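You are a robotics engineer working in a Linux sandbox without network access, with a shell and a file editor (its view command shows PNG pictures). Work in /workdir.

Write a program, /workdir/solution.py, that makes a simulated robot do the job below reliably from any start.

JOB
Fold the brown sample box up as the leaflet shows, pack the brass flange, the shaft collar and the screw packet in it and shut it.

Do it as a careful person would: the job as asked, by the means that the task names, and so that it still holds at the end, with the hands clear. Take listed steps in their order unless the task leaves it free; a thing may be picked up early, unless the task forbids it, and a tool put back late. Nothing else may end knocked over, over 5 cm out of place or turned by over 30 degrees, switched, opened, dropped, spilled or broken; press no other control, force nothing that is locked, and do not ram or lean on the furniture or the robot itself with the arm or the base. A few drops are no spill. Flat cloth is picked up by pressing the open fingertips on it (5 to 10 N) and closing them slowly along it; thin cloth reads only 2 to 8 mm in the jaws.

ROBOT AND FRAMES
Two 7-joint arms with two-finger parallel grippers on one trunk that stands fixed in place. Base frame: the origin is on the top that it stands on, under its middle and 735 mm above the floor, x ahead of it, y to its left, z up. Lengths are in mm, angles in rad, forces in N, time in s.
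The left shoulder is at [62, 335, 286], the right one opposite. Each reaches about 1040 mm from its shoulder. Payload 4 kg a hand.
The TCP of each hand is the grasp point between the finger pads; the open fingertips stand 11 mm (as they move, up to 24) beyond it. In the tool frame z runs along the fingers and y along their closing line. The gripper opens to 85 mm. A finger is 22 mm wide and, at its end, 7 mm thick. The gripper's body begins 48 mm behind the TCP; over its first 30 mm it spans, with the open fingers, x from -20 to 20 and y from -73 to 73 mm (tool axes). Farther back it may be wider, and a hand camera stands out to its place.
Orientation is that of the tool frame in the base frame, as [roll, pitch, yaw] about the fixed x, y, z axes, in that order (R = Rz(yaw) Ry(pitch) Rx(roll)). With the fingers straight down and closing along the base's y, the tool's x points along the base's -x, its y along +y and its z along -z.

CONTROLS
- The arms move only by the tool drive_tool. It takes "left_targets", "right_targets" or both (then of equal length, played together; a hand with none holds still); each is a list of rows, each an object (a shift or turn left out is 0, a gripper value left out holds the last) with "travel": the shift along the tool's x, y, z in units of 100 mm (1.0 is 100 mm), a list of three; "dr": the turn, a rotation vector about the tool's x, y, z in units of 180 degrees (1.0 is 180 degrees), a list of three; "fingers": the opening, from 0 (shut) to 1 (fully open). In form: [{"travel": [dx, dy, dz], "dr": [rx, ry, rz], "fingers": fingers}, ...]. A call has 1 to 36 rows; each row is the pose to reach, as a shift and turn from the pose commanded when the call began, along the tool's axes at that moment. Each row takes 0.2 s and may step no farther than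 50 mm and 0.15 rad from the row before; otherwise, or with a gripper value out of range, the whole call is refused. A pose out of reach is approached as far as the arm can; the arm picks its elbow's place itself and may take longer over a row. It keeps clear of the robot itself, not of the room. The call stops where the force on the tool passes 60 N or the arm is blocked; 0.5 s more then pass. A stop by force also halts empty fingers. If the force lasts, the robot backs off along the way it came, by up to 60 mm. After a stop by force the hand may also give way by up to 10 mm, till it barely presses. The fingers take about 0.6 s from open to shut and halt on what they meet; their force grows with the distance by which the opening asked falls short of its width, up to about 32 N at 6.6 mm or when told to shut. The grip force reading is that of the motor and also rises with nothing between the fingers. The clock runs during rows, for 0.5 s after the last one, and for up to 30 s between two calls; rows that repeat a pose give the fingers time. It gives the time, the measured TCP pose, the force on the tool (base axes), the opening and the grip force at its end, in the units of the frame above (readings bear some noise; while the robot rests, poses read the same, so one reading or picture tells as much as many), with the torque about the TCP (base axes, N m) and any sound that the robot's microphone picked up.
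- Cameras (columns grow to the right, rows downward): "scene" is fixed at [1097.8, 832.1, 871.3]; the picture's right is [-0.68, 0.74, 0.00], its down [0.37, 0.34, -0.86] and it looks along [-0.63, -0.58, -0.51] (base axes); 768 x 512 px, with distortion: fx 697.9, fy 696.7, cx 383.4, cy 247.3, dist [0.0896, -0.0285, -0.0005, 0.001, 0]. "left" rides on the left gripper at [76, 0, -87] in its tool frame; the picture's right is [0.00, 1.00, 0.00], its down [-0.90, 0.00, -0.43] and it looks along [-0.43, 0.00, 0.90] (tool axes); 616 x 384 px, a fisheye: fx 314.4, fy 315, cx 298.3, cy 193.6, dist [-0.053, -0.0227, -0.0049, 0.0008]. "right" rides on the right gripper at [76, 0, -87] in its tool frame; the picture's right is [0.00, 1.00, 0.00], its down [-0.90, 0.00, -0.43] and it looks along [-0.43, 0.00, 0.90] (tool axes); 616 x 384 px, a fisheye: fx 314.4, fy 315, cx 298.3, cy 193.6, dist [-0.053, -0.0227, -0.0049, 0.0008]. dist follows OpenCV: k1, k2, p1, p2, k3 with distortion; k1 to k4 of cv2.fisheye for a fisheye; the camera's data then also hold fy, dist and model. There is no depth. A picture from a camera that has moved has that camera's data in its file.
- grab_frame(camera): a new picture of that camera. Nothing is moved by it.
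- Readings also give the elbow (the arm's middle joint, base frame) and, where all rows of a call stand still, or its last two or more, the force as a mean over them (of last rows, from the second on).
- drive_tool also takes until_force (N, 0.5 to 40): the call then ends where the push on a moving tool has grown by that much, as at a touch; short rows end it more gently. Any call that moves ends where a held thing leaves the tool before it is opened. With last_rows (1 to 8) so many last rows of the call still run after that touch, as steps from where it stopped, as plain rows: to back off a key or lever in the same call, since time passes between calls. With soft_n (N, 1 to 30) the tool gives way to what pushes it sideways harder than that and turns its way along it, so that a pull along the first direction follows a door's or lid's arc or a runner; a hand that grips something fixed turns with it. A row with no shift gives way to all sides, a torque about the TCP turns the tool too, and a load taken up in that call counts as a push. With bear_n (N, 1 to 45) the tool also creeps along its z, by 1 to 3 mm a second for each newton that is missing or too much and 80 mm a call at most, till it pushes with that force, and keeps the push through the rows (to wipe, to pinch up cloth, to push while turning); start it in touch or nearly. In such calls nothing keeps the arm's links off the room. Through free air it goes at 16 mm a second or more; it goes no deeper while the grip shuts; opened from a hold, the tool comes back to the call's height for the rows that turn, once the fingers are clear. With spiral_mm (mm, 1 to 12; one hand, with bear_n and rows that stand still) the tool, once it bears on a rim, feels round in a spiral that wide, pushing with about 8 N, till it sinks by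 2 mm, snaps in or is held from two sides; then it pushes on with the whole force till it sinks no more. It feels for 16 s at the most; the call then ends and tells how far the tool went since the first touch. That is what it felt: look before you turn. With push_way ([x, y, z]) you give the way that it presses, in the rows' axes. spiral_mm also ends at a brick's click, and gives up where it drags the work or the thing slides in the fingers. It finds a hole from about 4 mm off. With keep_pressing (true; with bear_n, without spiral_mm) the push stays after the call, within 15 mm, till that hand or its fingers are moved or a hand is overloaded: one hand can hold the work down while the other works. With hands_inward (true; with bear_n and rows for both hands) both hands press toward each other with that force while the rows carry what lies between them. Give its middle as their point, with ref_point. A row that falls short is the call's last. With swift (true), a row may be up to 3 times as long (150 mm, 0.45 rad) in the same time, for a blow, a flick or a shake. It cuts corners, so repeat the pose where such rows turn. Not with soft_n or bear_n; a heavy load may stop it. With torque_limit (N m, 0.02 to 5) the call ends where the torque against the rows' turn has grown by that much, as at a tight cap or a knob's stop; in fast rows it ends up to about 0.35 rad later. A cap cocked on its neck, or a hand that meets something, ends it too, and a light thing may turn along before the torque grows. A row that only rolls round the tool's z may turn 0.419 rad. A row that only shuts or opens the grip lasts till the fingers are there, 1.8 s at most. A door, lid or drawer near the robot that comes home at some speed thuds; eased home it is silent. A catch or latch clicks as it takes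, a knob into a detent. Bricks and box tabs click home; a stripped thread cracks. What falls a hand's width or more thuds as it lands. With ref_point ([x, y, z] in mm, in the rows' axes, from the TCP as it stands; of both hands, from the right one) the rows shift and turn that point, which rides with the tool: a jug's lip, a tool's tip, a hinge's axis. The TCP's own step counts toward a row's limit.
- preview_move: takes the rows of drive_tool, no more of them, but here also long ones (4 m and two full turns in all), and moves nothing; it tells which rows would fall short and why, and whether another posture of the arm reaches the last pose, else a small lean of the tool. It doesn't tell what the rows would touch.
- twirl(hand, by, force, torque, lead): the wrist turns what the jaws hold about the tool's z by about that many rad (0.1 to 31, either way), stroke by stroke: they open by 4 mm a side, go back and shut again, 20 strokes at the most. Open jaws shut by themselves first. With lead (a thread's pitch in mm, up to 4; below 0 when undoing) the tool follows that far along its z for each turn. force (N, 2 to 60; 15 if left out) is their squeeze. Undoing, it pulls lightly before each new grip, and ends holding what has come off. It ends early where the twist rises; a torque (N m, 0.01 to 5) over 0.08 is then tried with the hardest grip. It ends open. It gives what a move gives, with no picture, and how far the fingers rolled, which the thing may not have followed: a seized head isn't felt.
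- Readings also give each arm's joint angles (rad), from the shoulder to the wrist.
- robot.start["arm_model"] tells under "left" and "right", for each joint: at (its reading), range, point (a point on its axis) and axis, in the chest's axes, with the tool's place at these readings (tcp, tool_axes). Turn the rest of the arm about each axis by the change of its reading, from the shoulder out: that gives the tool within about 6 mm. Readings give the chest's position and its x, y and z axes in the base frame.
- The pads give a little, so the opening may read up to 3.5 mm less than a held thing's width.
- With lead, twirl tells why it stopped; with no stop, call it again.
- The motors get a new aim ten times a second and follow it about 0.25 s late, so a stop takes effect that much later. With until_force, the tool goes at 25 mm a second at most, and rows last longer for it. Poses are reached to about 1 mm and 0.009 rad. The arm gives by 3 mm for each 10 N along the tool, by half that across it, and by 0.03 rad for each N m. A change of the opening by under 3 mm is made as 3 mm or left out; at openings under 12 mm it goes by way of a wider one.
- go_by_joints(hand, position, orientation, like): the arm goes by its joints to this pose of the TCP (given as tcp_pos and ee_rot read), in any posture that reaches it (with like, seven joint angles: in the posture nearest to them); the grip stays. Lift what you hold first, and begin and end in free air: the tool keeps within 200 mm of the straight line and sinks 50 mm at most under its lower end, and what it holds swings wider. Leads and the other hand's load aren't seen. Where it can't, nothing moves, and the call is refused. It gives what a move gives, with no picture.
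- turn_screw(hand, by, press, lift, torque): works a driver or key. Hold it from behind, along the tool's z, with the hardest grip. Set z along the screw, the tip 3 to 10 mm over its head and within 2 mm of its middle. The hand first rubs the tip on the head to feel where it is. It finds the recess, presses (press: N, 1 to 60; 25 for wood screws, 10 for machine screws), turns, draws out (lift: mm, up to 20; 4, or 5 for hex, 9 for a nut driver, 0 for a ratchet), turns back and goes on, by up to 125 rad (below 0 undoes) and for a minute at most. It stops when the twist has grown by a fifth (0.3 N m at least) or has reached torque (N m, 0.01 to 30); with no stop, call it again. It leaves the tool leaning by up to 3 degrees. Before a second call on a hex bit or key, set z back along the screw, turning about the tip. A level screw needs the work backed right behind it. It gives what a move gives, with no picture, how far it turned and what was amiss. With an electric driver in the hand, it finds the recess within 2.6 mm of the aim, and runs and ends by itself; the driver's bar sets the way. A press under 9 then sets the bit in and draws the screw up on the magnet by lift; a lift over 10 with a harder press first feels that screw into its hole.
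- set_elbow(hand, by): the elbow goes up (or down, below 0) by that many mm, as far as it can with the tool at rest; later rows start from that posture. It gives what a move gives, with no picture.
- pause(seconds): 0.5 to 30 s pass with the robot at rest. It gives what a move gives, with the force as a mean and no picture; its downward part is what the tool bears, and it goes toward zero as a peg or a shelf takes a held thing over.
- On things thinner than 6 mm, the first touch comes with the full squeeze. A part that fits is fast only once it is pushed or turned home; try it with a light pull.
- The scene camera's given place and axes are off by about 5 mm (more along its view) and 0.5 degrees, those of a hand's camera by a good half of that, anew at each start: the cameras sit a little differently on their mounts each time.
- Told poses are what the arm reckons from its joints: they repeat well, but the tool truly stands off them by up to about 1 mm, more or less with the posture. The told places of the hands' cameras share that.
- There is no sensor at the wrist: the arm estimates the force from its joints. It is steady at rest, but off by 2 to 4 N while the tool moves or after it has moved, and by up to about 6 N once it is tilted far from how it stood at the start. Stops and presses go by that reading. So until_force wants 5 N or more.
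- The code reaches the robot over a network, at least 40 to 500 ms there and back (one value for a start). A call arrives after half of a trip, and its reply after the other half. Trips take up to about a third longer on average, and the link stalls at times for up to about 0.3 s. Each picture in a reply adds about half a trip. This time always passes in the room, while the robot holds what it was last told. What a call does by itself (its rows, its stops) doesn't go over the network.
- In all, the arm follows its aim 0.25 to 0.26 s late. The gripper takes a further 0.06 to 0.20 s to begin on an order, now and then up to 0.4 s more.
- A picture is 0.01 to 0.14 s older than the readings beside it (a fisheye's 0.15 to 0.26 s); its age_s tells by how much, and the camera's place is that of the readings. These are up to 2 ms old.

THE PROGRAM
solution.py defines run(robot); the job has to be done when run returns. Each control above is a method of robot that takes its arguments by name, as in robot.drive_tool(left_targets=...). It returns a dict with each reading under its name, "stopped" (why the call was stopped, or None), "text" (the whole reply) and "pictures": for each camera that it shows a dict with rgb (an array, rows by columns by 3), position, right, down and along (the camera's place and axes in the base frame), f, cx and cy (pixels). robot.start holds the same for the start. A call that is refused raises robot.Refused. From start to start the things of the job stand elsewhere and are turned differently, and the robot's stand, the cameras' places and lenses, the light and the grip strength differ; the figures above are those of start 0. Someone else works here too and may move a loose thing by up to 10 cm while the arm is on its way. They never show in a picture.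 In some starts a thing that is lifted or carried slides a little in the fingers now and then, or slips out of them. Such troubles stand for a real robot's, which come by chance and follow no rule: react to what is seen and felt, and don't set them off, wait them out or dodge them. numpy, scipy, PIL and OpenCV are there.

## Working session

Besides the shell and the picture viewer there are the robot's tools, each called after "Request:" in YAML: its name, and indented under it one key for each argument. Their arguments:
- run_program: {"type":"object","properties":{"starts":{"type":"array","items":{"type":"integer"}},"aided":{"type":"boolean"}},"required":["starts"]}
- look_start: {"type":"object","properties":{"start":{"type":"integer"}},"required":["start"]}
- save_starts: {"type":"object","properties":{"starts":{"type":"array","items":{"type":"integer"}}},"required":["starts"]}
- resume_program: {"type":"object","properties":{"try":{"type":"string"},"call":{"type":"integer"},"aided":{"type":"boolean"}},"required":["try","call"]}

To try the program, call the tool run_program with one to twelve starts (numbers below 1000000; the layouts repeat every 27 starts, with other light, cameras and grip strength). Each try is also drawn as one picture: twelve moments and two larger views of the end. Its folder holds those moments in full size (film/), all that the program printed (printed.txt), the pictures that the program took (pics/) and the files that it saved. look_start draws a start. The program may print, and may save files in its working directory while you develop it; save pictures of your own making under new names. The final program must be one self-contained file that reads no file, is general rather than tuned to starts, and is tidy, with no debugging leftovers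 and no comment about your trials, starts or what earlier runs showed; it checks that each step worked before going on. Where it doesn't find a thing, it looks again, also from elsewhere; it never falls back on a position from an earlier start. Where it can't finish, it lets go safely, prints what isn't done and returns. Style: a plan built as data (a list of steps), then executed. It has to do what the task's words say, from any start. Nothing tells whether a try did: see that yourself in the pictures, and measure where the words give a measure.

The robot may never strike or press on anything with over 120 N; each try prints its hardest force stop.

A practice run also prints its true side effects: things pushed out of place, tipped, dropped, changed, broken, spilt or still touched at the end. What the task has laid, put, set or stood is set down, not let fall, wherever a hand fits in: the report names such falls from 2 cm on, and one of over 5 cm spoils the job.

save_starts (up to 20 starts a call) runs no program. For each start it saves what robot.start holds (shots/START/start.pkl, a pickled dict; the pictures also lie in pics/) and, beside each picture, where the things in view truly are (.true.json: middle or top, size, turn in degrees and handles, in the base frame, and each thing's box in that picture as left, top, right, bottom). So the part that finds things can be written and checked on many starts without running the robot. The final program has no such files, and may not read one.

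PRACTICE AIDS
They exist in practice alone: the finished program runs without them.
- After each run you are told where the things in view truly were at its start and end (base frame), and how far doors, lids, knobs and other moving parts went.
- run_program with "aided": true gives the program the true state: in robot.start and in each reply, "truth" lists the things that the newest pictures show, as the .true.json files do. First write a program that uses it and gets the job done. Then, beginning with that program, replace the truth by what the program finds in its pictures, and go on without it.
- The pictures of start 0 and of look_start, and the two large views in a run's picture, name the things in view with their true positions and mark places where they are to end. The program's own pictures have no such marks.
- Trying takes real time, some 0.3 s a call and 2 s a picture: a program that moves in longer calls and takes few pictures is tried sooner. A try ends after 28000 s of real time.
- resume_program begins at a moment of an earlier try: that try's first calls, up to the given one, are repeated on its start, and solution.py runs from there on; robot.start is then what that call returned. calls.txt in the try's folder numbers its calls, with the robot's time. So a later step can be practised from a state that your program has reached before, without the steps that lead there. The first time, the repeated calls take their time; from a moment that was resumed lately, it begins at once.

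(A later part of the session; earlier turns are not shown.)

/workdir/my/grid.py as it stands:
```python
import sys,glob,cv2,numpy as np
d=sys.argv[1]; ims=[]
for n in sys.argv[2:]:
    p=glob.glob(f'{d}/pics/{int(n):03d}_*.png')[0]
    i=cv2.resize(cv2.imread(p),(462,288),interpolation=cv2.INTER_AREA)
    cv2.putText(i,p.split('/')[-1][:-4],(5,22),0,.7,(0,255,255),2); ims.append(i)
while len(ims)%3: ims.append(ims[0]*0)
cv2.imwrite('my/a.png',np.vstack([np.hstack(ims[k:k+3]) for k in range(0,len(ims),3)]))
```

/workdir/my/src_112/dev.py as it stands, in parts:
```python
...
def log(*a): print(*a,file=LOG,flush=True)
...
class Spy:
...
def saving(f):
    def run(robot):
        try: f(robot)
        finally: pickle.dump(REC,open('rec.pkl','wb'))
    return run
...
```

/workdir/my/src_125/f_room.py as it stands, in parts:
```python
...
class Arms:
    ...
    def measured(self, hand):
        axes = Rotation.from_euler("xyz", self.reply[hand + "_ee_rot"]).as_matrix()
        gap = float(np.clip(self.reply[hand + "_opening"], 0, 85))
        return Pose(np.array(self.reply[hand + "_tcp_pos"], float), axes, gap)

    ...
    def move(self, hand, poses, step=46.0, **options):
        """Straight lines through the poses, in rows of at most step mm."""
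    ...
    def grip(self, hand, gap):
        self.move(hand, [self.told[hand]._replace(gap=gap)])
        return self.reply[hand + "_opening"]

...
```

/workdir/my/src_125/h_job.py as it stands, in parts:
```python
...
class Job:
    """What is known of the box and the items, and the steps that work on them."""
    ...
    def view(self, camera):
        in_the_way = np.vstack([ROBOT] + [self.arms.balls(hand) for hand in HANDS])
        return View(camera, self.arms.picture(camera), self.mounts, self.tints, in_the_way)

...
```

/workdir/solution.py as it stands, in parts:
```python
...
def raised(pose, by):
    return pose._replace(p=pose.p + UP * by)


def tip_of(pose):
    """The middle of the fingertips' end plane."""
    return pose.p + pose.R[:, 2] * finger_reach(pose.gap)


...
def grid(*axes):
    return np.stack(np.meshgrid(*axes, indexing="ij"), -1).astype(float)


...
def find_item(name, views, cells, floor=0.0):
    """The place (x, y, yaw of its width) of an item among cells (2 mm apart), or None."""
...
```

```bash
cd /workdir; ls runs/125_start210/pics | grep png | head -40 | tr '\n' ' '; echo; sed -n 1,75p runs/125_start210/calls.txt | awk '{printf "%s:%s:%s ", $1,$2,substr($4,1,3)}'; echo; sed -n 14,52p src/h_job.py; sed -n 119,137p src/h_job.py; sed -n 286,380p src/h_job.py
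```

```text
000_left.png 000_right.png 000_scene.png 015_left.png 018_right.png 021_left.png 024_right.png 026_left.png 029_right.png 033_left.png 038_right.png 042_left.png 046_right.png 052_right.png 064_left.png 068_right.png 070_right.png 075_right.png 078_right.png 081_right.png 084_left.png 086_right.png 089_left.png 091_right.png 093_left.png 096_right.png 100_left.png 104_right.png 106_right.png 109_right.png 112_right.png 114_right.png 117_left.png 119_right.png 121_left.png 124_right.png 126_left.png 128_right.png 133_left.png 136_right.png 
1:4.1:dri 2:5.6:dri 3:13.7:dri 4:14.6:dri 5:15.8:dri 6:17.0:set 7:18.6:set 8:19.6:set 9:27.3:dri 10:31.0:dri 11:31.2:gra 12:36.1:dri 13:36.4:gra 14:43.1:dri 15:43.3:gra 16:49.6:dri 17:49.9:gra 18:53.5:dri 19:53.7:gra 20:56.8:dri 21:57.0:gra 22:67.8:dri 23:69.5:set 24:69.7:gra 25:72.6:dri 26:78.1:dri 27:79.7:set 28:80.0:gra 29:82.5:dri 30:85.2:dri 31:85.4:gra 32:88.3:dri 33:91.2:dri 34:91.5:gra 35:127.5:dri 36:129.0:set 37:130.3:set 38:131.4:set 39:131.6:gra 40:133.5:dri 41:134.5:set 42:135.5:set 43:136.6:set 44:138.3:dri 45:139.8:dri 46:141.8:dri 47:142.7:dri 48:145.4:dri 49:145.6:gra 50:148.3:dri 51:154.1:dri 52:154.3:gra 53:156.9:dri 54:157.1:gra 55:158.6:dri 56:159.6:set 57:160.7:set 58:161.7:set 59:161.9:gra 60:166.1:dri 61:166.3:gra 62:171.6:dri 63:173.1:set 64:173.3:gra 65:177.6:dri 66:177.8:gra 67:183.5:dri 68:183.8:gra 69:190.7:dri 70:190.9:gra 71:196.4:dri 72:196.7:gra 73:200.3:dri 74:200.5:gra 75:203.6:dri 
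Grasp = namedtuple("Grasp", "hand pose width lean")
LIFT, OVER_WALL, HOVER = 15, 52, 80


def grasps(item, most_lean, sides):
    """Ways to take an item, in its frame and with the fingers open; the most upright come first."""
    for lean, (side, width), hand, camera in product(range(0, most_lean + 1, 10), enumerate(item.widths[:sides]),
                                                     HANDS, (0, 180)):
        corner = (7 * cos(camera) * min(1, lean / 20), 0)
        pose = tip(0, 0, item.low + 4 * sin(lean), aim(camera, 0, lean), corner, width)
        yield Grasp(hand, carried(pose, (0, 0, 90 * side))._replace(gap=width + 26), width, lean)


def item_balls(name, place, z=9):
    rim_points = heading(np.arange(0, 360, 45.0)) * (ITEMS[name].radius - 9)
    return np.c_[placed(rim_points + UP * z, place), np.full(8, 9.0)]


def load_of(name, grasp):
    """Balls over the item in the hand, in the tool frame."""
    balls = item_balls(name, (0, 0, 0))
    return np.c_[(balls[:, :3] - grasp.pose.p) @ grasp.pose.R, balls[:, 3]]


def within(inner, outer):
    """A place that is given in the frame of another place (or of several), in the base frame."""
    return placed([(*inner[:2], 0)], outer)[..., 0, :] + UP * (inner[2] + outer[..., 2:])


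# ----------------------------------------------------------------------------------- the job

# from where to look at a spot: how far round, back and up; the best come first
VIEWPOINTS = sorted(product(range(-180, 180, 20), (30, 80, 140), (165, 210, OVERHEAD)),
                    key=lambda point: abs(point[0]) + point[1] / 2 + point[2] / 2)


class Job:
    """What is known of the box and the items, and the steps that work on them."""

        return sum(firm[e.missed].sum() - 0.3 * firm[e.panel].sum() for e in edges) > 10

    def find(self, name, views=()):
        """Find an item near where it was, else by looking there from other sides, else anywhere."""
        for attempt in range(4):
            if name in self.items:
                cells = grid(*[np.arange(c - 150, c + 150, 2) for c in self.items[name][:2]])
                if attempt or not views:
                    hand = "left" if self.items[name][1] > 0 else "right"
                    views = [self.look_at(hand, self.items[name], SIDE[hand] * (0, 60, -60, 120)[attempt])]
            if attempt == 3 or name not in self.items:
                views, cells = views if attempt == 0 and views else self.overview(attempt), table_cells(2)
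            found = find_item(name, views, cells)
            if found is not None:
                self.items[name] = found
                self.note_things()
                return found
        raise Trouble(f"the {name} is not to be seen")

        return 0.6 * stroke

    # moving the items

    def pick_margins(self, name, grasp, places):
        self.note_things(but=name)
        margins, things = self.reach_of(grasp, places), self.arms.things[self.arms.things[:, 2] > 6]
        for i in np.flatnonzero(margins > 0):
            margins[i] = min(margins[i], ball_gap(hand_balls(carried(grasp.pose, places[i])), things) + 8)
        return margins

    def picks(self, name, most_lean, sides, askew=0):
        """Grasps that reach the item where it lies, each with the item's yaw that suits it best.

        A round item has any yaw; an oblong one turns straight in fingers that close on it a little askew.
        """
        item, (x, y, yaw) = ITEMS[name], self.items[name]
        places = np.array([(x, y, yaw + a) for a in range(0, 360, 15)
                           if len(item.widths) == 1 or abs(wrap(2 * a)) <= 2 * askew])
        for grasp in grasps(item, most_lean, sides):
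            margins = self.pick_margins(name, grasp, places)
            if margins.max() > 5:
                yield grasp, places[np.argmax(margins)]

    def take(self, name, grasp, source):
        """Look at the item from just above, grip it, check its width and lift it a little."""
        arms, hand, before = self.arms, grasp.hand, self.items[name]
        arms.travel(hand, carried(raised(grasp.pose, HOVER), source))
        found = self.find(name, [self.view(hand)])
        source = np.r_[found[:2], source[2] + wrap(2 * (found[2] - before[2])) / 2]
        if norm((found - before)[:2]) > 25 or self.pick_margins(name, grasp, source[None]) < 2:
            raise Trouble(f"the {name} has been moved")
        arms.arrive(hand, carried(raised(grasp.pose, HOVER), source))
        self.in_hand = name
        arms.move(hand, [carried(raised(grasp.pose, z), source) for z in (30, 12, 4, 0)])
        if not -6 < arms.grip(hand, 0) - grasp.width < 4:
            raise Trouble(f"the {name} is not rightly in the fingers")
        arms.load[hand] = load_of(name, grasp)
        arms.move(hand, [raised(arms.told[hand], LIFT)])

    def approach_tray(self, hand, high):
        """Take the load, just over the table, to under the last free one of these poses outside the tray.

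        Gives that pose's number, and how far a touch on the table shows the load to have slid in the fingers.
        """
        arms = self.arms
        low = [raised(pose, LIFT - OVER_WALL) for pose in high]
        outside = takewhile(lambda pose: not self.in_tray(tip_of(pose), 20), low)
        last = max((i for i, pose in enumerate(outside) if (arms.leeway(hand, [pose]) > (0, 5, 0, 12, 0)).all()),
                   default=0)
        route = arms.route(hand, low[0], [low[last]])
        if not route or max(pose.p[2] for pose in route) > high[0].p[2]:
            last, route = 0, []
        arms.move(hand, route)
        arms.lower(hand, LIFT)
        sag = np.clip(arms.measured(hand).p[2] - (low[last].p[2] - LIFT), 0, 12)
        arms.move(hand, [raised(low[last], sag)])
        arms.told[hand] = arms.measured(hand)._replace(gap=0.0)
        return last, sag

    def lift_in(self, hand, down):
        """Lift the load only as much as the wall asks, and only while the box is seen to be there."""
        arms, ends = self.arms, (raised(self.arms.told[hand], OVER_WALL - LIFT), raised(down, OVER_WALL - CARD))
        arms.make_room(hand, glide(hand, *ends), 30)
        high = [ends[0], *arms.way_to(hand, *ends, things=0)]
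        last, sag = self.approach_tray(hand, high)
        high = [raised(pose, sag) for pose in high]
        for ahead, back in (([high[last], *high[last:]], high[last::-1]),
                            ([raised(down, 20), raised(down, LIFT)], high[::-1])):
            if self.box_is_gone(*HANDS):
                arms.move(hand, back[:1] + back)
                raise Trouble("the box has been moved")
            arms.move(hand, ahead)

    def transfer(self, name, grasp, source, target, floor=0.0):
        """Move an item to a place on the table, or on the box's floor."""
        arms, hand = self.arms, grasp.hand
        down = carried(raised(grasp.pose, floor), target)._replace(gap=0.0)
        self.take(name, grasp, source)
        try:
            if floor:
                self.lift_in(hand, down)
            else:
                arms.arrive(hand, raised(down, LIFT))
        finally:
            self.items[name] = np.r_[tip_of(arms.told[hand])[:2], target[2]]
        if arms.measured(hand).gap < grasp.width - 8:
            raise Trouble(f"the {name} has slipped out")
        arms.set_down(hand, LIFT + 0.5)
        arms.move(hand, [raised(arms.told[hand], HOVER)])
        arms.grip(hand, grasp.pose.gap)
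        self.find(name, [self.view(hand)])
        self.in_hand = None

    def in_box(self, name):
```

View /workdir/runs/125_start210/film.png

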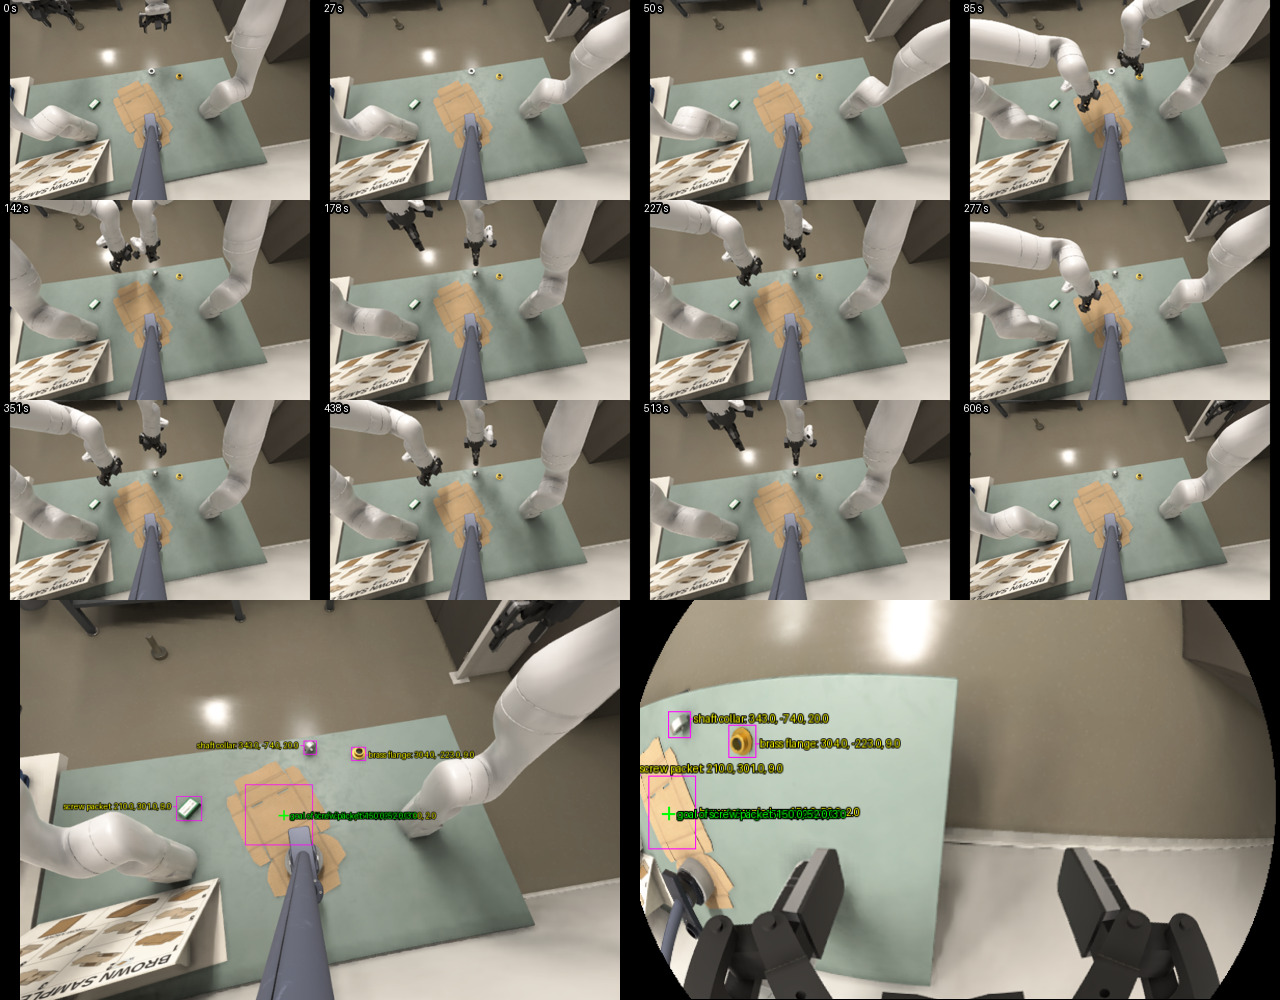

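```bash
cd /workdir && grep -n "^def find_item" -B62 -A42 src/e_see.py; sed -n '/^class View/,/^def /p' src/e_see.py; sed -n 65,84p src/h_job.py; grep -n "^ITEMS" -B3 -A8 src/*.py | cut -d- -f3-
```

```text
231-    edges = [find_edges(view, *unpack(x)[:2], 2.5) for view in views]
232-    return Fit(*unpack(x)[:2], np.concatenate([e.panel for e in edges]),
233-               np.concatenate([e.missed for e in edges]), spread.max())
234-
235-
236-def search_shape(views, place, angles, old, new):
237-    """The angles, for creases that were to go from old to new, at which the box covers the most card."""
238-    size, seen = 1.6, []
239-    cells = at_height(grid(*[np.arange(-400, 400, size)] * 2), 0)
240-    for view in views:
241-        colours = view.colours(placed(cells.reshape(-1, 3), place).reshape(cells.shape))
242-        seen.append((in_box_frame(view.eye()[0], place), is_card(colours).astype(int) - is_ground(colours)))
243-
244-    def score(guess):
245-        frames = panel_frames({**angles, **guess})
246-        return (sum(evidence[silhouette(frames, eye, size) > 0].sum() for eye, evidence in seen)
247-                - sum(abs(guess[name] - new[name]) for name in new))
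248-
249-    first, others = next(iter(new)), (0, 0.4, 0.7, 1, 1.3, 1.6) if len(new) > 1 else (1,)
250-    best = max(({**part_way(old, new, other), first: part_way(old, new, part)[first]}
251-                for part in np.linspace(0, 1.1, 23) for other in others), key=score)
252-    for name in [*new] * min(2, len(new)):
253-        best = max(({**best, name: best[name] + change} for change in range(-30, 31, 3)), key=score)
254-    return {**angles, **best}
255-
256-
257-def fit_fold(views, place, angles, old, new):
258-    """Like fit_box, for a box whose creases may be anywhere between old and new."""
259-    fit = fit_box(views, place, {**angles, **new})
260-    return fit_box(views, fit.place, search_shape(views, fit.place, angles, old, new)) if new else fit
261-
262-
263-def sound(fit):
264-    """Whether enough of the outline was found where the fit puts it."""
265-    return len(fit.found) >= 30 and len(fit.missed) < 0.25 * len(fit.found) and fit.spread < 0.8
266-
267-
268-def item_marks(name, colours):
269-    """How well each spot of a top view with 2 mm cells looks like the middle of this item."""
270-    warm, blue, bright = colours
271-    if name == "brass flange":
272-        gold = (warm > 0.15) & (blue < -0.25 - warm)
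273-        return ring_mean(gold, 4, 9) - ring_mean(gold, 14, 17)
274-    if name == "screw packet":
275-        green, white = packet_colours(colours)
276-        packet = green | (white & (ndimage.distance_transform_edt(~green) < 17))
277-        packet = cv2.morphologyEx(packet.astype("u1"), cv2.MORPH_CLOSE,
278-                                  cv2.getStructuringElement(cv2.MORPH_ELLIPSE, (19, 19)))
279-        return ring_mean(packet, 0, 12) - ring_mean(packet, 19, 23)
280-    steel = (warm > -0.03) & (warm < 0.2) & (blue > -0.09) & ~is_plain_table(colours)
281-    bright = np.nan_to_num(bright)
282-    bore = (ring_mean(bright, 6, 9) - ring_mean(bright, 0, 3)) / 0.4
283-    ground = 1.6 * ring_mean(is_table(colours) | is_card(colours), 14, 17)
284-    return (ring_mean(steel, 6, 9) - ring_mean(steel, 14, 17)) * bore.clip(0, 1) * ground.clip(0, 1)
285-
286-
287-def packet_colours(colours):
288-    """Green like the packet, and white like its label."""
289-    warm, blue, bright = colours
290-    return (warm < -0.16) & (blue < 0.1), (blue > 0.04) & (bright > 0.2)
291-
292-
293:def find_item(name, views, cells, floor=0.0):
294-    """The place (x, y, yaw of its width) of an item among cells (2 mm apart), or None."""
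295-    cells = at_height(cells, floor + (15 if name == "shaft collar" else 9))
296-    total, weights, tops = 0, 1e-9, []
297-    for view in views:
298-        tops.append(view.colours(cells))
299-        visible = np.kron(view.open_to(cells[::4, ::4]), np.ones((4, 4)))[:cells.shape[0], :cells.shape[1]]
300-        weight = (ring_mean(visible * np.isfinite(tops[-1][0]), 0, 10) > 0.8) / view.pixel_size(cells)**3
301-        total, weights = total + weight * item_marks(name, tops[-1]), weights + weight
302-    marks = cv2.GaussianBlur(total / weights, (0, 0), 1.5)
303-    best = np.unravel_index(np.argmax(marks), marks.shape)
304-    if marks[best] < 0.35:
305-        return None
306-    if name != "screw packet":
307-        return np.r_[cells[best][:2], 0]
308-    green, white = packet_colours(max(tops, key=lambda top: item_marks(name, top)[best]))
309-    patches, distance = ndimage.label(white)[0], norm(cells - cells[best])
310-    label = np.isin(patches, patches[white & (distance < 14)]) | (distance < 5)
311-    blob = cells[(green | label) & (distance < 40)][:, :2].astype("f4")
312-    middle, (length, width), yaw = cv2.minAreaRect(blob)
313-    return np.r_[middle, yaw + 90 * (width < length)]
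class View:
    """One picture, with its colours taken relative to the table's."""

    def __init__(self, camera, picture, mounts, tints, in_the_way):
        self.camera, self.picture, self.mounts, self.in_the_way = camera, picture, mounts, in_the_way
        light = np.log(cv2.GaussianBlur(unclipped(picture["rgb"]), (0, 0), 0.7) + 4)
        self.colour = np.dstack([light[..., 0] - light[..., 1], light[..., 2] - light[..., 1], light[..., 1]])
        spots = self.colours(NEAR_TABLE)[:, self.open_to(NEAR_TABLE)].T
        spots = spots[(spots[:, 0] < 0.12) & (spots[:, 2] > 3.9)]
        if camera not in tints and len(spots) > 400:
            greyness = spots[:, 0] + spots[:, 1]
            tints[camera] = np.median(spots[greyness < np.percentile(greyness, 30) + 0.04], 0)
        tint = tints.get(camera, PALE_GREEN)
        bare = spots[norm(spots[:, :2] - tint[:2]) < 0.05]
        self.colour -= np.median(bare, 0) if len(bare) > 50 else tint
        burnt_out = (picture["rgb"] > (245, 245, 225)).all(-1)
        self.colour[burnt_out, :2] = -PALE_GREEN[:2]

    def eye(self, mount=None):
        """The camera's place and axes, corrected for how it sits on its mount."""
        mount = self.mounts[self.camera] if mount is None else mount
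        axes = np.column_stack([self.picture[key] for key in ("right", "down", "along")])
        return self.picture["position"] + axes @ mount[:3], axes @ turn(mount[3:])

    def colours(self, points):
        """Warmth, blueness and brightness at points (rows, columns, 3); NaN outside the picture."""
        position, axes = self.eye()
        x, y, z = np.moveaxis((points - position) @ axes, -1, 0)
        off_axis = np.hypot(x, y) + 1e-9
        angle, k = np.arctan2(off_axis, z), self.picture["dist"]
        if self.picture["model"] == "fisheye":
            spread, seen = angle * np.polyval([*k[::-1], 1], angle**2), angle < 1.03
        else:
            slope = np.tan(np.minimum(angle, 0.8))
            spread, seen = slope * np.polyval([k[4], k[1], k[0], 1], slope**2), angle < 0.8
        u = np.where(seen, self.picture["cx"] + self.picture["f"] * spread * x / off_axis, -9)
        v = self.picture["cy"] + self.picture["fy"] * spread * y / off_axis
        found = cv2.remap(self.colour, u.astype("f4"), v.astype("f4"), cv2.INTER_LINEAR,
                          borderValue=(np.nan,) * 3)
        return np.moveaxis(found, -1, 0)

    def open_to(self, points):
        """Which points are not hidden behind the robot."""
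        position = self.eye()[0]
        rays = points - position
        length = norm(rays)[..., None]
        centres, radii = self.in_the_way[:, :3] - position, self.in_the_way[:, 3]
        along = rays @ centres.T / length
        hit = (norm(centres)**2 - along**2 < radii**2) & (along > 0) & (along < length + radii)
        return ~hit[..., norm(centres) > radii + 12].any(-1)

    def pixel_size(self, points):
        return norm(points - self.eye()[0]) / self.picture["f"]


def is_table(colours):
    def view(self, camera):
        in_the_way = np.vstack([ROBOT] + [self.arms.balls(hand) for hand in HANDS])
        return View(camera, self.arms.picture(camera), self.mounts, self.tints, in_the_way)

    def note_things(self, but=None):
        """Tell the arms what to keep clear of; what stands higher than the walls gets a wider berth."""
        points = placed(box_points(self.angles, 12), self.place)
        self.items.update({name: within(slot, self.place) for name, slot in self.packed.items()})
        balls = [item_balls(name, place) for name, place in self.items.items() if name != but]
        self.arms.things = np.vstack([np.c_[points, np.interp(points[:, 2], (49, 65), (2, 16))], *balls])

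    def look_at(self, hand, spot, bearing):
        """A view of a spot on the table, from as near to that bearing as the hand can go."""
        options = [carried(Pose(np.array([back, 0, z]), aim(0), 85.0), (*spot[:2], bearing + turned))
                   for turned, back, z in VIEWPOINTS]
        pose = next((pose for pose in options if self.arms.leeway(hand, [pose])[:ARM].min() > 12), None)
        if pose:
            self.arms.travel(hand, pose)
        return self.view(hand)

# widths: across y, and across x if that differs; low: how far down the fingertips may go;
# slot: its place in the box frame
Item = namedtuple("Item", "widths radius low slot most_lean")
src/h_job.py:9:ITEMS = {
    "brass flange": Item((28,), 22, 9, (-41, 17, 0), 30),
    "shaft collar": Item((40,), 20, 6, (42, 17, 180), 30),
    "screw packet": Item((55, 36), 30, 6, (0, -24, 90), 20),
}
Grasp = namedtuple("Grasp", "hand pose width lean")
LIFT, OVER_WALL, HOVER = 15, 52, 80
```

```bash
cd /workdir && ls runs/125_start209/pics | grep png | tail -42 | tr '\n' ' '; echo; tail -n 112 runs/125_start209/calls.txt | awk '{printf "%s:%s:%s ", $1,$2,substr($4,1,3)}'; ls runs/125_start209/film; python - <<'E'
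import glob,cv2,numpy as np
d='/workdir/runs/125_start210/'
a=[cv2.imread(d+p) for p in ('pics/052_right.png','pics/075_right.png')]
b=[cv2.resize(cv2.imread(d+p)[40:240,160:480],(616,384)) for p in ('film/03_85s.png','film/04_142s.png')]
cv2.imwrite('/workdir/my/a.png',np.vstack([np.hstack(a),np.hstack(b)]))
E
```

```text
375_right.png 378_left.png 379_right.png 381_left.png 387_left.png 388_right.png 390_right.png 399_left.png 400_right.png 402_left.png 403_right.png 409_right.png 410_left.png 411_right.png 413_right.png 422_left.png 423_right.png 425_left.png 426_right.png 432_right.png 433_left.png 434_right.png 436_left.png 450_left.png 452_left.png 463_left.png 467_right.png 469_left.png 471_left.png 481_left.png 482_right.png 484_left.png 485_right.png 491_left.png 492_left.png 493_right.png 499_left.png 500_right.png 503_left.png 504_right.png 520_left.png 521_right.png 
369:808.2:gra 370:808.6:gra 371:809.1:gra 372:814.0:dri 373:814.3:gra 374:815.4:dri 375:817.1:dri 376:818.9:dri 377:819.9:dri 378:821.8:dri 379:823.3:dri 380:824.2:dri 381:824.4:gra 382:824.8:gra 383:827.2:dri 384:827.4:gra 385:827.8:gra 386:829.0:dri 387:830.5:dri 388:832.2:dri 389:833.4:dri 390:834.5:dri 391:834.7:gra 392:835.2:gra 393:835.5:gra 394:850.3:dri 395:850.5:gra 396:851.5:dri 397:853.2:dri 398:854.5:dri 399:855.4:dri 400:857.8:dri 401:858.8:set 402:859.8:set 403:860.9:set 404:862.4:dri 405:863.9:dri 406:865.1:dri 407:866.3:dri 408:866.5:gra 409:873.7:dri 410:873.9:gra 411:875.0:dri 412:876.6:dri 413:878.0:dri 414:879.5:dri 415:880.8:dri 416:882.1:dri 417:884.6:dri 418:889.8:dri 419:891.1:set 420:892.7:set 421:892.9:gra 422:894.8:dri 423:896.7:dri 424:898.5:set 425:898.7:gra 426:901.5:dri 427:901.7:gra 428:905.5:dri 429:905.8:gra 430:906.9:dri 431:908.6:dri 432:910.5:dri 433:911.4:dri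 434:913.4:dri 435:914.5:dri 436:916.2:dri 437:917.1:dri 438:917.3:gra 439:917.7:gra 440:920.3:dri 441:920.5:gra 442:920.9:gra 443:922.1:dri 444:923.6:dri 445:925.1:dri 446:926.3:dri 447:927.6:dri 448:927.8:gra 449:928.2:gra 450:928.5:gra 451:931.0:dri 452:935.0:dri 453:938.2:dri 454:939.5:set 455:941.1:set 456:941.3:gra 457:941.6:gra 458:944.1:dri 459:946.0:dri 460:946.2:gra 461:946.5:gra 462:948.2:dri 463:951.3:dri 464:954.2:dri 465:974.9:pau 466:976.2:dri 467:977.2:dri 468:978.3:dri 469:980.9:dri 470:982.0:dri 471:983.1:dri 472:984.5:dri 473:1015.2:pau 474:1016.9:dri 475:1022.6:pau 476:1022.8:gra 477:1023.1:gra 478:1034.0:dri 479:1036.3:dri 480:1040.5:dri 00_0s.png
01_37s.png
02_67s.png
03_130s.png
04_182s.png
05_250s.png
06_332s.png
07_418s.png
08_522s.png
09_697s.png
10_862s.png
11_1041s.png
```

View /workdir/my/a.png

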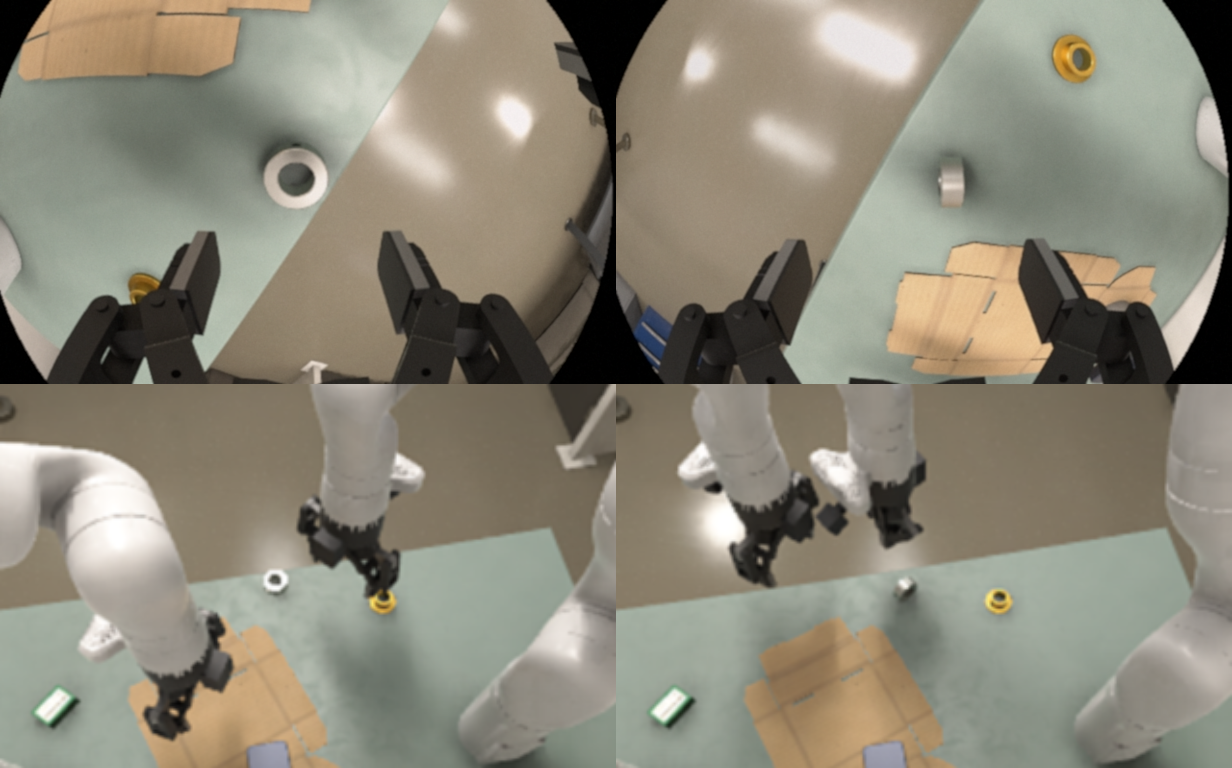

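```bash
cd /workdir && cat > src/x8.py <<'E'

def diag(robot):
    j=Job(Spy(robot)); A=j.arms; h='right'; top=A.told[h]._replace(gap=66.); n='shaft collar'
    def see(tag):
        v=j.view(h); t=tip_of(A.measured(h))
        cells=grid(*[np.arange(c-150,c+150,2) for c in t[:2]])
        log(tag,t,'o%.0f'%A.reply[h+'_opening'],A.reply[h+'_wrist_force'],'true',TRUTH[n]['centre'],'found',find_item(n,[v],cells))
    log(top.R.round(2)); see('hover')
    A.move(h,[raised(top,-z) for z in (50,68,76,80)]); see('down')
    A.grip(h,0); see('shut')
run=saving(diag)
E
cd src && cat [a-i]_*.py dev.py x8.py > ../solution.py; cd ..; python my/grid.py runs/125_start209 434 436 450 452 463 467; sed -n 503,524p src/h_job.py | head -0; sed -n '/    def put_in/,/    def stand_back/p' src/h_job.py; sed -n 172,310p src/f_room.py
```

```text
    def put_in(self, name):
        """Move an item into its slot, by way of a handier spot where it lies awkwardly.

        Gives False for an item that lies elsewhere in the tray and cannot be taken hold of there.
        """
        item = ITEMS[name]
        if max(self.reach_of(grasp, within(item.slot, self.place)[None]) for grasp in grasps(item, 20, 1)) < 5:
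            self.bring(PACKING)
        target = within(item.slot, self.place)
        for least in (0, -999):
            options = [(self.effort(grasp, np.array([source, target])).sum(), grasp, source)
                       for grasp, source in self.picks(name, item.most_lean, 1)
                       if self.reach_of(grasp, target[None]) > 3
                       and self.carrying_leeway(glide, name, grasp, source, target)[:THINGS].min() > least]
            if options:
                self.transfer(name, *min(options, key=lambda option: option[0])[1:], target, CARD)
                return True
            if self.in_tray(self.items[name]):
                return False
            self.park(name, *self.planner.swept(range(LID, LID), self.place))
        raise Trouble(f"no hand can take the {name} to its place")

    def stand_back(self):
    def balls(self, hand, pose=None, load=None):
        pose, load = pose or self.told[hand], self.load[hand] if load is None else load
        return np.r_[arm_balls(hand, pose), np.c_[pose.p + load[:, :3] @ pose.R.T, load[:, 3]]]

    def leeway(self, hand, poses, load=None):
        """Least distances along the poses, one for each kind of leeway; only a load minds the table's edge."""
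        load = self.load[hand] if load is None else load
        balls = np.vstack([self.balls(hand, pose, load) for pose in poses])
        frames = np.array([(wrist_of(pose), pose.R[:, 0], pose.R[:, 2]) for pose in poses])
        low = balls[balls[:, 2] <= max(balls[:, 2].min(), self.things[:, 2].max() + 60)]
        off_base = balls[norm(balls[:, :2] - SHOULDER[hand][:2]) > 130 * (balls[:, 3] == LINK)]
        edge = self.room.read(self.room.table, np.array([tip_of(pose) for pose in poses])).min() - 15
        return np.array([reach_margin(hand, *frames.swapaxes(0, 1)).min(),
                         (self.room.read(self.room.field, off_base) - off_base[:, 3]).min(),
                         edge if len(load) else 999,
                         ball_gap(low, self.things), ball_gap(balls, self.balls(OTHER[hand]))])

    def route(self, hand, start, goals, edge=8, things=10):
        """Poses to one of the goals that are as clear of everything as the ends are, or None.

        Where the straight way is barred, trees of paths grow from both ends until they meet.
        """
        needed = np.min([self.leeway(hand, [start]), self.leeway(hand, goals), (6, 12, edge, things, 20)], 0) - 2
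        if self.leeway(hand, goals)[ARM] < -5:
            return None

        def clear(first, poses):
            return (self.leeway(hand, with_halves(first, poses)) >= needed).all()

        def grow(tree, target, most=None):
            offsets = (np.array([numbers for numbers, _ in tree]) - posture(hand, target)) * (1, 1, 1, 2, 4, 4)
            path = tree[np.argmin(norm(offsets))][1]
            for pose in glide(hand, path[-1], target)[:most]:
                if not clear(path[-1], [pose]):
                    break
                path = path + [pose]
                tree.append((posture(hand, pose), path))
            return path

        def straightened(path):
            cuts = ((k, glide(hand, path[0], path[k])) for k in range(len(path) - 1, 0, -1))
            k, poses = next((k, poses) for k, poses in cuts if k == 1 or clear(path[0], poses))
            return poses + (straightened(path[k:]) if k < len(path) - 1 else [])

        def first_clear(ways):
            return next((poses for poses in ways if clear(start, poses)), None)

        straight = first_clear(glide(hand, start, goal) for goal in goals[:20])
        if straight:
            return straight
        ahead, back = ([(posture(hand, pose), [pose]) for pose in roots] for roots in ([start], goals))
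        for count, numbers in enumerate(self.postures(hand, start, goals[0])):
            first, second = (ahead, back) if count % 2 else (back, ahead)
            there = grow(first, posed(hand, numbers, goals[0].gap), 3)
            met = grow(second, there[-1])
            if met[-1] is there[-1]:
                path = there + met[-2::-1]
                return straightened(path if first is ahead else path[::-1])
        detours = [over_the_top(hand, start, goal, roll) for goal, roll in product(goals[:20], (None, 90, -90))]
        return first_clear(sorted(detours, key=len))

    def postures(self, hand, start, goal):
        """Random postures to steer by. A load stays low for as long as there is hope."""
        lowest = min(start.p[2], goal.p[2])
        numbers = self.dice.uniform((-250, -650, lowest, -150, -35, -35),
                                    (500, 650, OVERHEAD + 20, 150, 35, 35), (1000, 6))
        if len(self.load[hand]):
            numbers[:200, 4:] = posture(hand, goal)[4:]
            numbers[:700, 2] = lowest + np.repeat((0, 12, 30), (200, 300, 200))
        return numbers

    def way_to(self, hand, start, goal, things=10):
        """A route; if need be with the other hand out of the way, and beyond the table's edge."""
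        route = self.route(hand, start, [goal], things=things)
        if not route:
            self.retire()
            route = self.route(hand, start if len(self.load[hand]) else self.told[hand], [goal], -200, things)
        if not route:
            raise Trouble(f"no free way for the {hand} hand")
        return route

    def travel(self, hand, goal):
        """Through free air to goal. The other hand steps aside if it is in the way."""
        self.make_room(hand, [goal], 0)
        direct = glide(hand, self.told[hand], goal)
        if self.leeway(hand, direct)[ARM] < -60:
            self.make_room(hand, direct, 20)
        self.move(hand, self.way_to(hand, self.told[hand], goal))
        self.raise_elbow(hand)

    def arrive(self, hand, goal):
        self.travel(hand, goal)
        if norm(self.told[hand].p - goal.p) > 8:
            raise Trouble(f"the {hand} hand fell short")

    def make_room(self, hand, poses, gap, load=None):
        """Take the other hand aside if it is nearer than gap to these poses of this one; gives the gap left."""
        other, busy = OTHER[hand], np.vstack([self.balls(hand, pose, load) for pose in poses])
        now = self.told[other]
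        if ball_gap(busy, self.balls(other)) < gap:
            rests = [upright(other, bearing * SIDE[other], z, np.clip(roll_of(other, now), -90, 90), radius)
                     for bearing, z, radius in product(range(-40, 61, 20), (150, OVERHEAD), (290, 380))]
            rests = [rest._replace(gap=now.gap) for rest in rests if self.leeway(other, [rest]).min() > 10]
            gaps = np.array([ball_gap(busy, self.balls(other, rest)) for rest in rests])
            rests = [rest for rest, apart in zip(rests, gaps) if apart >= min(gap + 60, gaps.max())]
            route = rests and self.route(other, now, sorted(rests, key=lambda rest: norm(rest.p - now.p)))
            self.move(other, route or [])
        return ball_gap(busy, self.balls(other))

    def begin(self, hand, poses, load=None):
        """Go to the first of these poses, with the other hand clear of them all."""
        for attempt in range(3):
            if self.make_room(hand, poses, 40, load) < 10:
                self.retire()
            elif attempt and norm(self.told[hand].p - poses[0].p) < 8:
                return
            self.arrive(hand, poses[0])
        raise Trouble("the hands are in each other's way")

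    def retire(self):
        """Take the empty hands high up to their own sides; whichever is free to go goes first."""
        for hand in HANDS * 2:
            if not len(self.load[hand]) and norm(self.told[hand].p - AT_EASE[hand].p) > 20:
                self.move(hand, self.route(hand, self.told[hand], [AT_EASE[hand]]) or [])

    def raise_elbow(self, hand):
        """The arm picks its elbow's place itself; bring it back to where the routes assume it."""
        wrist = wrist_of(self.told[hand])
        for _ in range(3):
            if norm(wrist - FOREARM * forearm_of(hand, wrist)[0] - self.reply[hand + "_elbow"]) > 45:
                self.call("set_elbow", hand=hand, by=300)

    def unfold(self, hand):
        """From the start posture to the one that all strokes assume: elbow up and leaning forward."""
        pose = self.told[hand]
        self.move(hand, [raised(pose, max(0, OVERHEAD - pose.p[2]))])
        self.travel(hand, upright(hand, bearing_of(hand, pose), OVERHEAD, roll_of(hand, pose)))
        self.travel(hand, AT_EASE[hand])
        joints = self.reply[hand + "_joint angles"]
```

Request:
resume_program:
  try: "125_start210"
  call: 43
  aided: true

```text
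start 210: the program ran to its end; ended at 143 s after 5 calls; force stops 0; side effects: none; picture: runs/126_start210/film.png
truly, at the start (base frame, mm): brown sample box middle [151.0, 53.0, 2.0], turned 109.0 degrees; brass flange middle [304.0, -223.0, 9.0], turned 86.0 degrees; brown sample box inside top [150.0, 52.0, 3.0], turned 109.0 degrees; shaft collar middle [366.0, -55.0, 9.0], turned -151.0 degrees; screw packet middle [210.0, 301.0, 9.0], turned 135.0 degrees; brown sample box left front ear middle [266.0, -12.0, 2.0], turned to -0.0 degrees (shut 90.0, open 0.0); brown sample box inner wall middle [279.0, 98.0, 2.0], turned to 0.0 degrees (shut 90.0, open 0.0); brown sample box wall top middle [255.0, 89.0, 2.0], turned to -0.0 degrees (shut 90.0, open 0.0); brown sample box left side middle [184.0, -41.0, 2.0], turned to -0.0 degrees (shut 90.0, open 0.0); brown sample box front wall middle [231.0, 81.0, 2.0], turned to -0.0 degrees (shut 90.0, open 0.0); brown sample box left back ear middle [105.0, -69.0, 2.0], turned to 0.0 degrees (shut 90.0, open 0.0); brown sample box right front ear middle [200.0, 175.0, 2.0], turned to -0.0 degrees (shut 90.0, open 0.0)
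truly, at the end (base frame, mm): brown sample box middle [151.0, 53.0, 2.0], turned 109.0 degrees; brass flange middle [304.0, -223.0, 9.0], turned 86.0 degrees; brown sample box inside top [150.0, 52.0, 3.0], turned 109.0 degrees; shaft collar middle [337.0, -70.0, 20.0], turned 121.0 degrees; screw packet middle [210.0, 301.0, 9.0], turned 135.0 degrees; brown sample box left front ear middle [266.0, -12.0, 2.0], turned to -0.0 degrees (shut 90.0, open 0.0); brown sample box inner wall middle [279.0, 98.0, 2.0], turned to 0.0 degrees (shut 90.0, open 0.0); brown sample box wall top middle [255.0, 89.0, 2.0], turned to -0.0 degrees (shut 90.0, open 0.0); brown sample box left side middle [184.0, -41.0, 2.0], turned to -0.0 degrees (shut 90.0, open 0.0); brown sample box front wall middle [231.0, 81.0, 2.0], turned to -0.0 degrees (shut 90.0, open 0.0); brown sample box right front ear middle [200.0, 175.0, 2.0], turned to -0.0 degrees (shut 90.0, open 0.0); brown sample box left back ear middle [105.0, -69.0, 2.0], turned to 0.0 degrees (shut 90.0, open 0.0); brown sample box right side middle [118.0, 146.0, 2.0], turned to -0.0 degrees (shut 90.0, open 0.0); brown sample box back wall middle [72.0, 25.0, 2.0], turned to -0.0 degrees (shut 90.0, open 0.0); brown sample box left lid wing middle [24.0, -86.0, 2.0], turned to 0.0 degrees (shut 90.0, open 0.0); brown sample box right back ear middle [39.0, 118.0, 2.0], turned to 0.0 degrees (shut 90.0, open 0.0)
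truly, parts that move: brown sample box left front ear turns from 90 (shut) to 0 (open) degrees: -0 at the start, -0 to -0 on the way, -0 at the end; brown sample box inner wall turns from 90 (shut) to 0 (open) degrees: 0 at the start, 0 to 0 on the way, 0 at the end; brown sample box wall top turns from 90 (shut) to 0 (open) degrees: -0 at the start, -0 to -0 on the way, -0 at the end; brown sample box left side turns from 90 (shut) to 0 (open) degrees: -0 at the start, -0 to -0 on the way, -0 at the end; brown sample box front wall turns from 90 (shut) to 0 (open) degrees: -0 at the start, -0 to -0 on the way, -0 at the end; brown sample box left back ear turns from 90 (shut) to 0 (open) degrees: 0 at the start, 0 to 0 on the way, 0 at the end; brown sample box right front ear turns from 90 (shut) to 0 (open) degrees: -0 at the start, -0 to -0 on the way, -0 at the end; brown sample box right side turns from 90 (shut) to 0 (open) degrees: -0 at the start, -0 to -0 on the way, -0 at the end
```

```bash
cd /workdir && cat runs/126_start210/log.txt | cut -c1-200
```

```text
[[-0.5  0.9  0. ]
 [ 0.9  0.5  0. ]
 [ 0.   0.  -1. ]]
hover [362.8 -55.8  91.2] o66 [-0.9, -0.9, 1.9] true [366.0, -55.0, 9.0] found [364.8 -53.8   0. ]
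down [362.8 -56.8  17.3] o68 [-1.9, -1.2, 14.9] true [317.0, -85.0, 9.0] found None
  grip 4 right 0.0 19.4 [362.8 -56.6   3.3] [-0.8, 0.4, 2.4]
shut [362.8 -56.6   3.3] o0 [-0.8, 0.4, 2.4] true [337.0, -70.0, 20.0] found None
```

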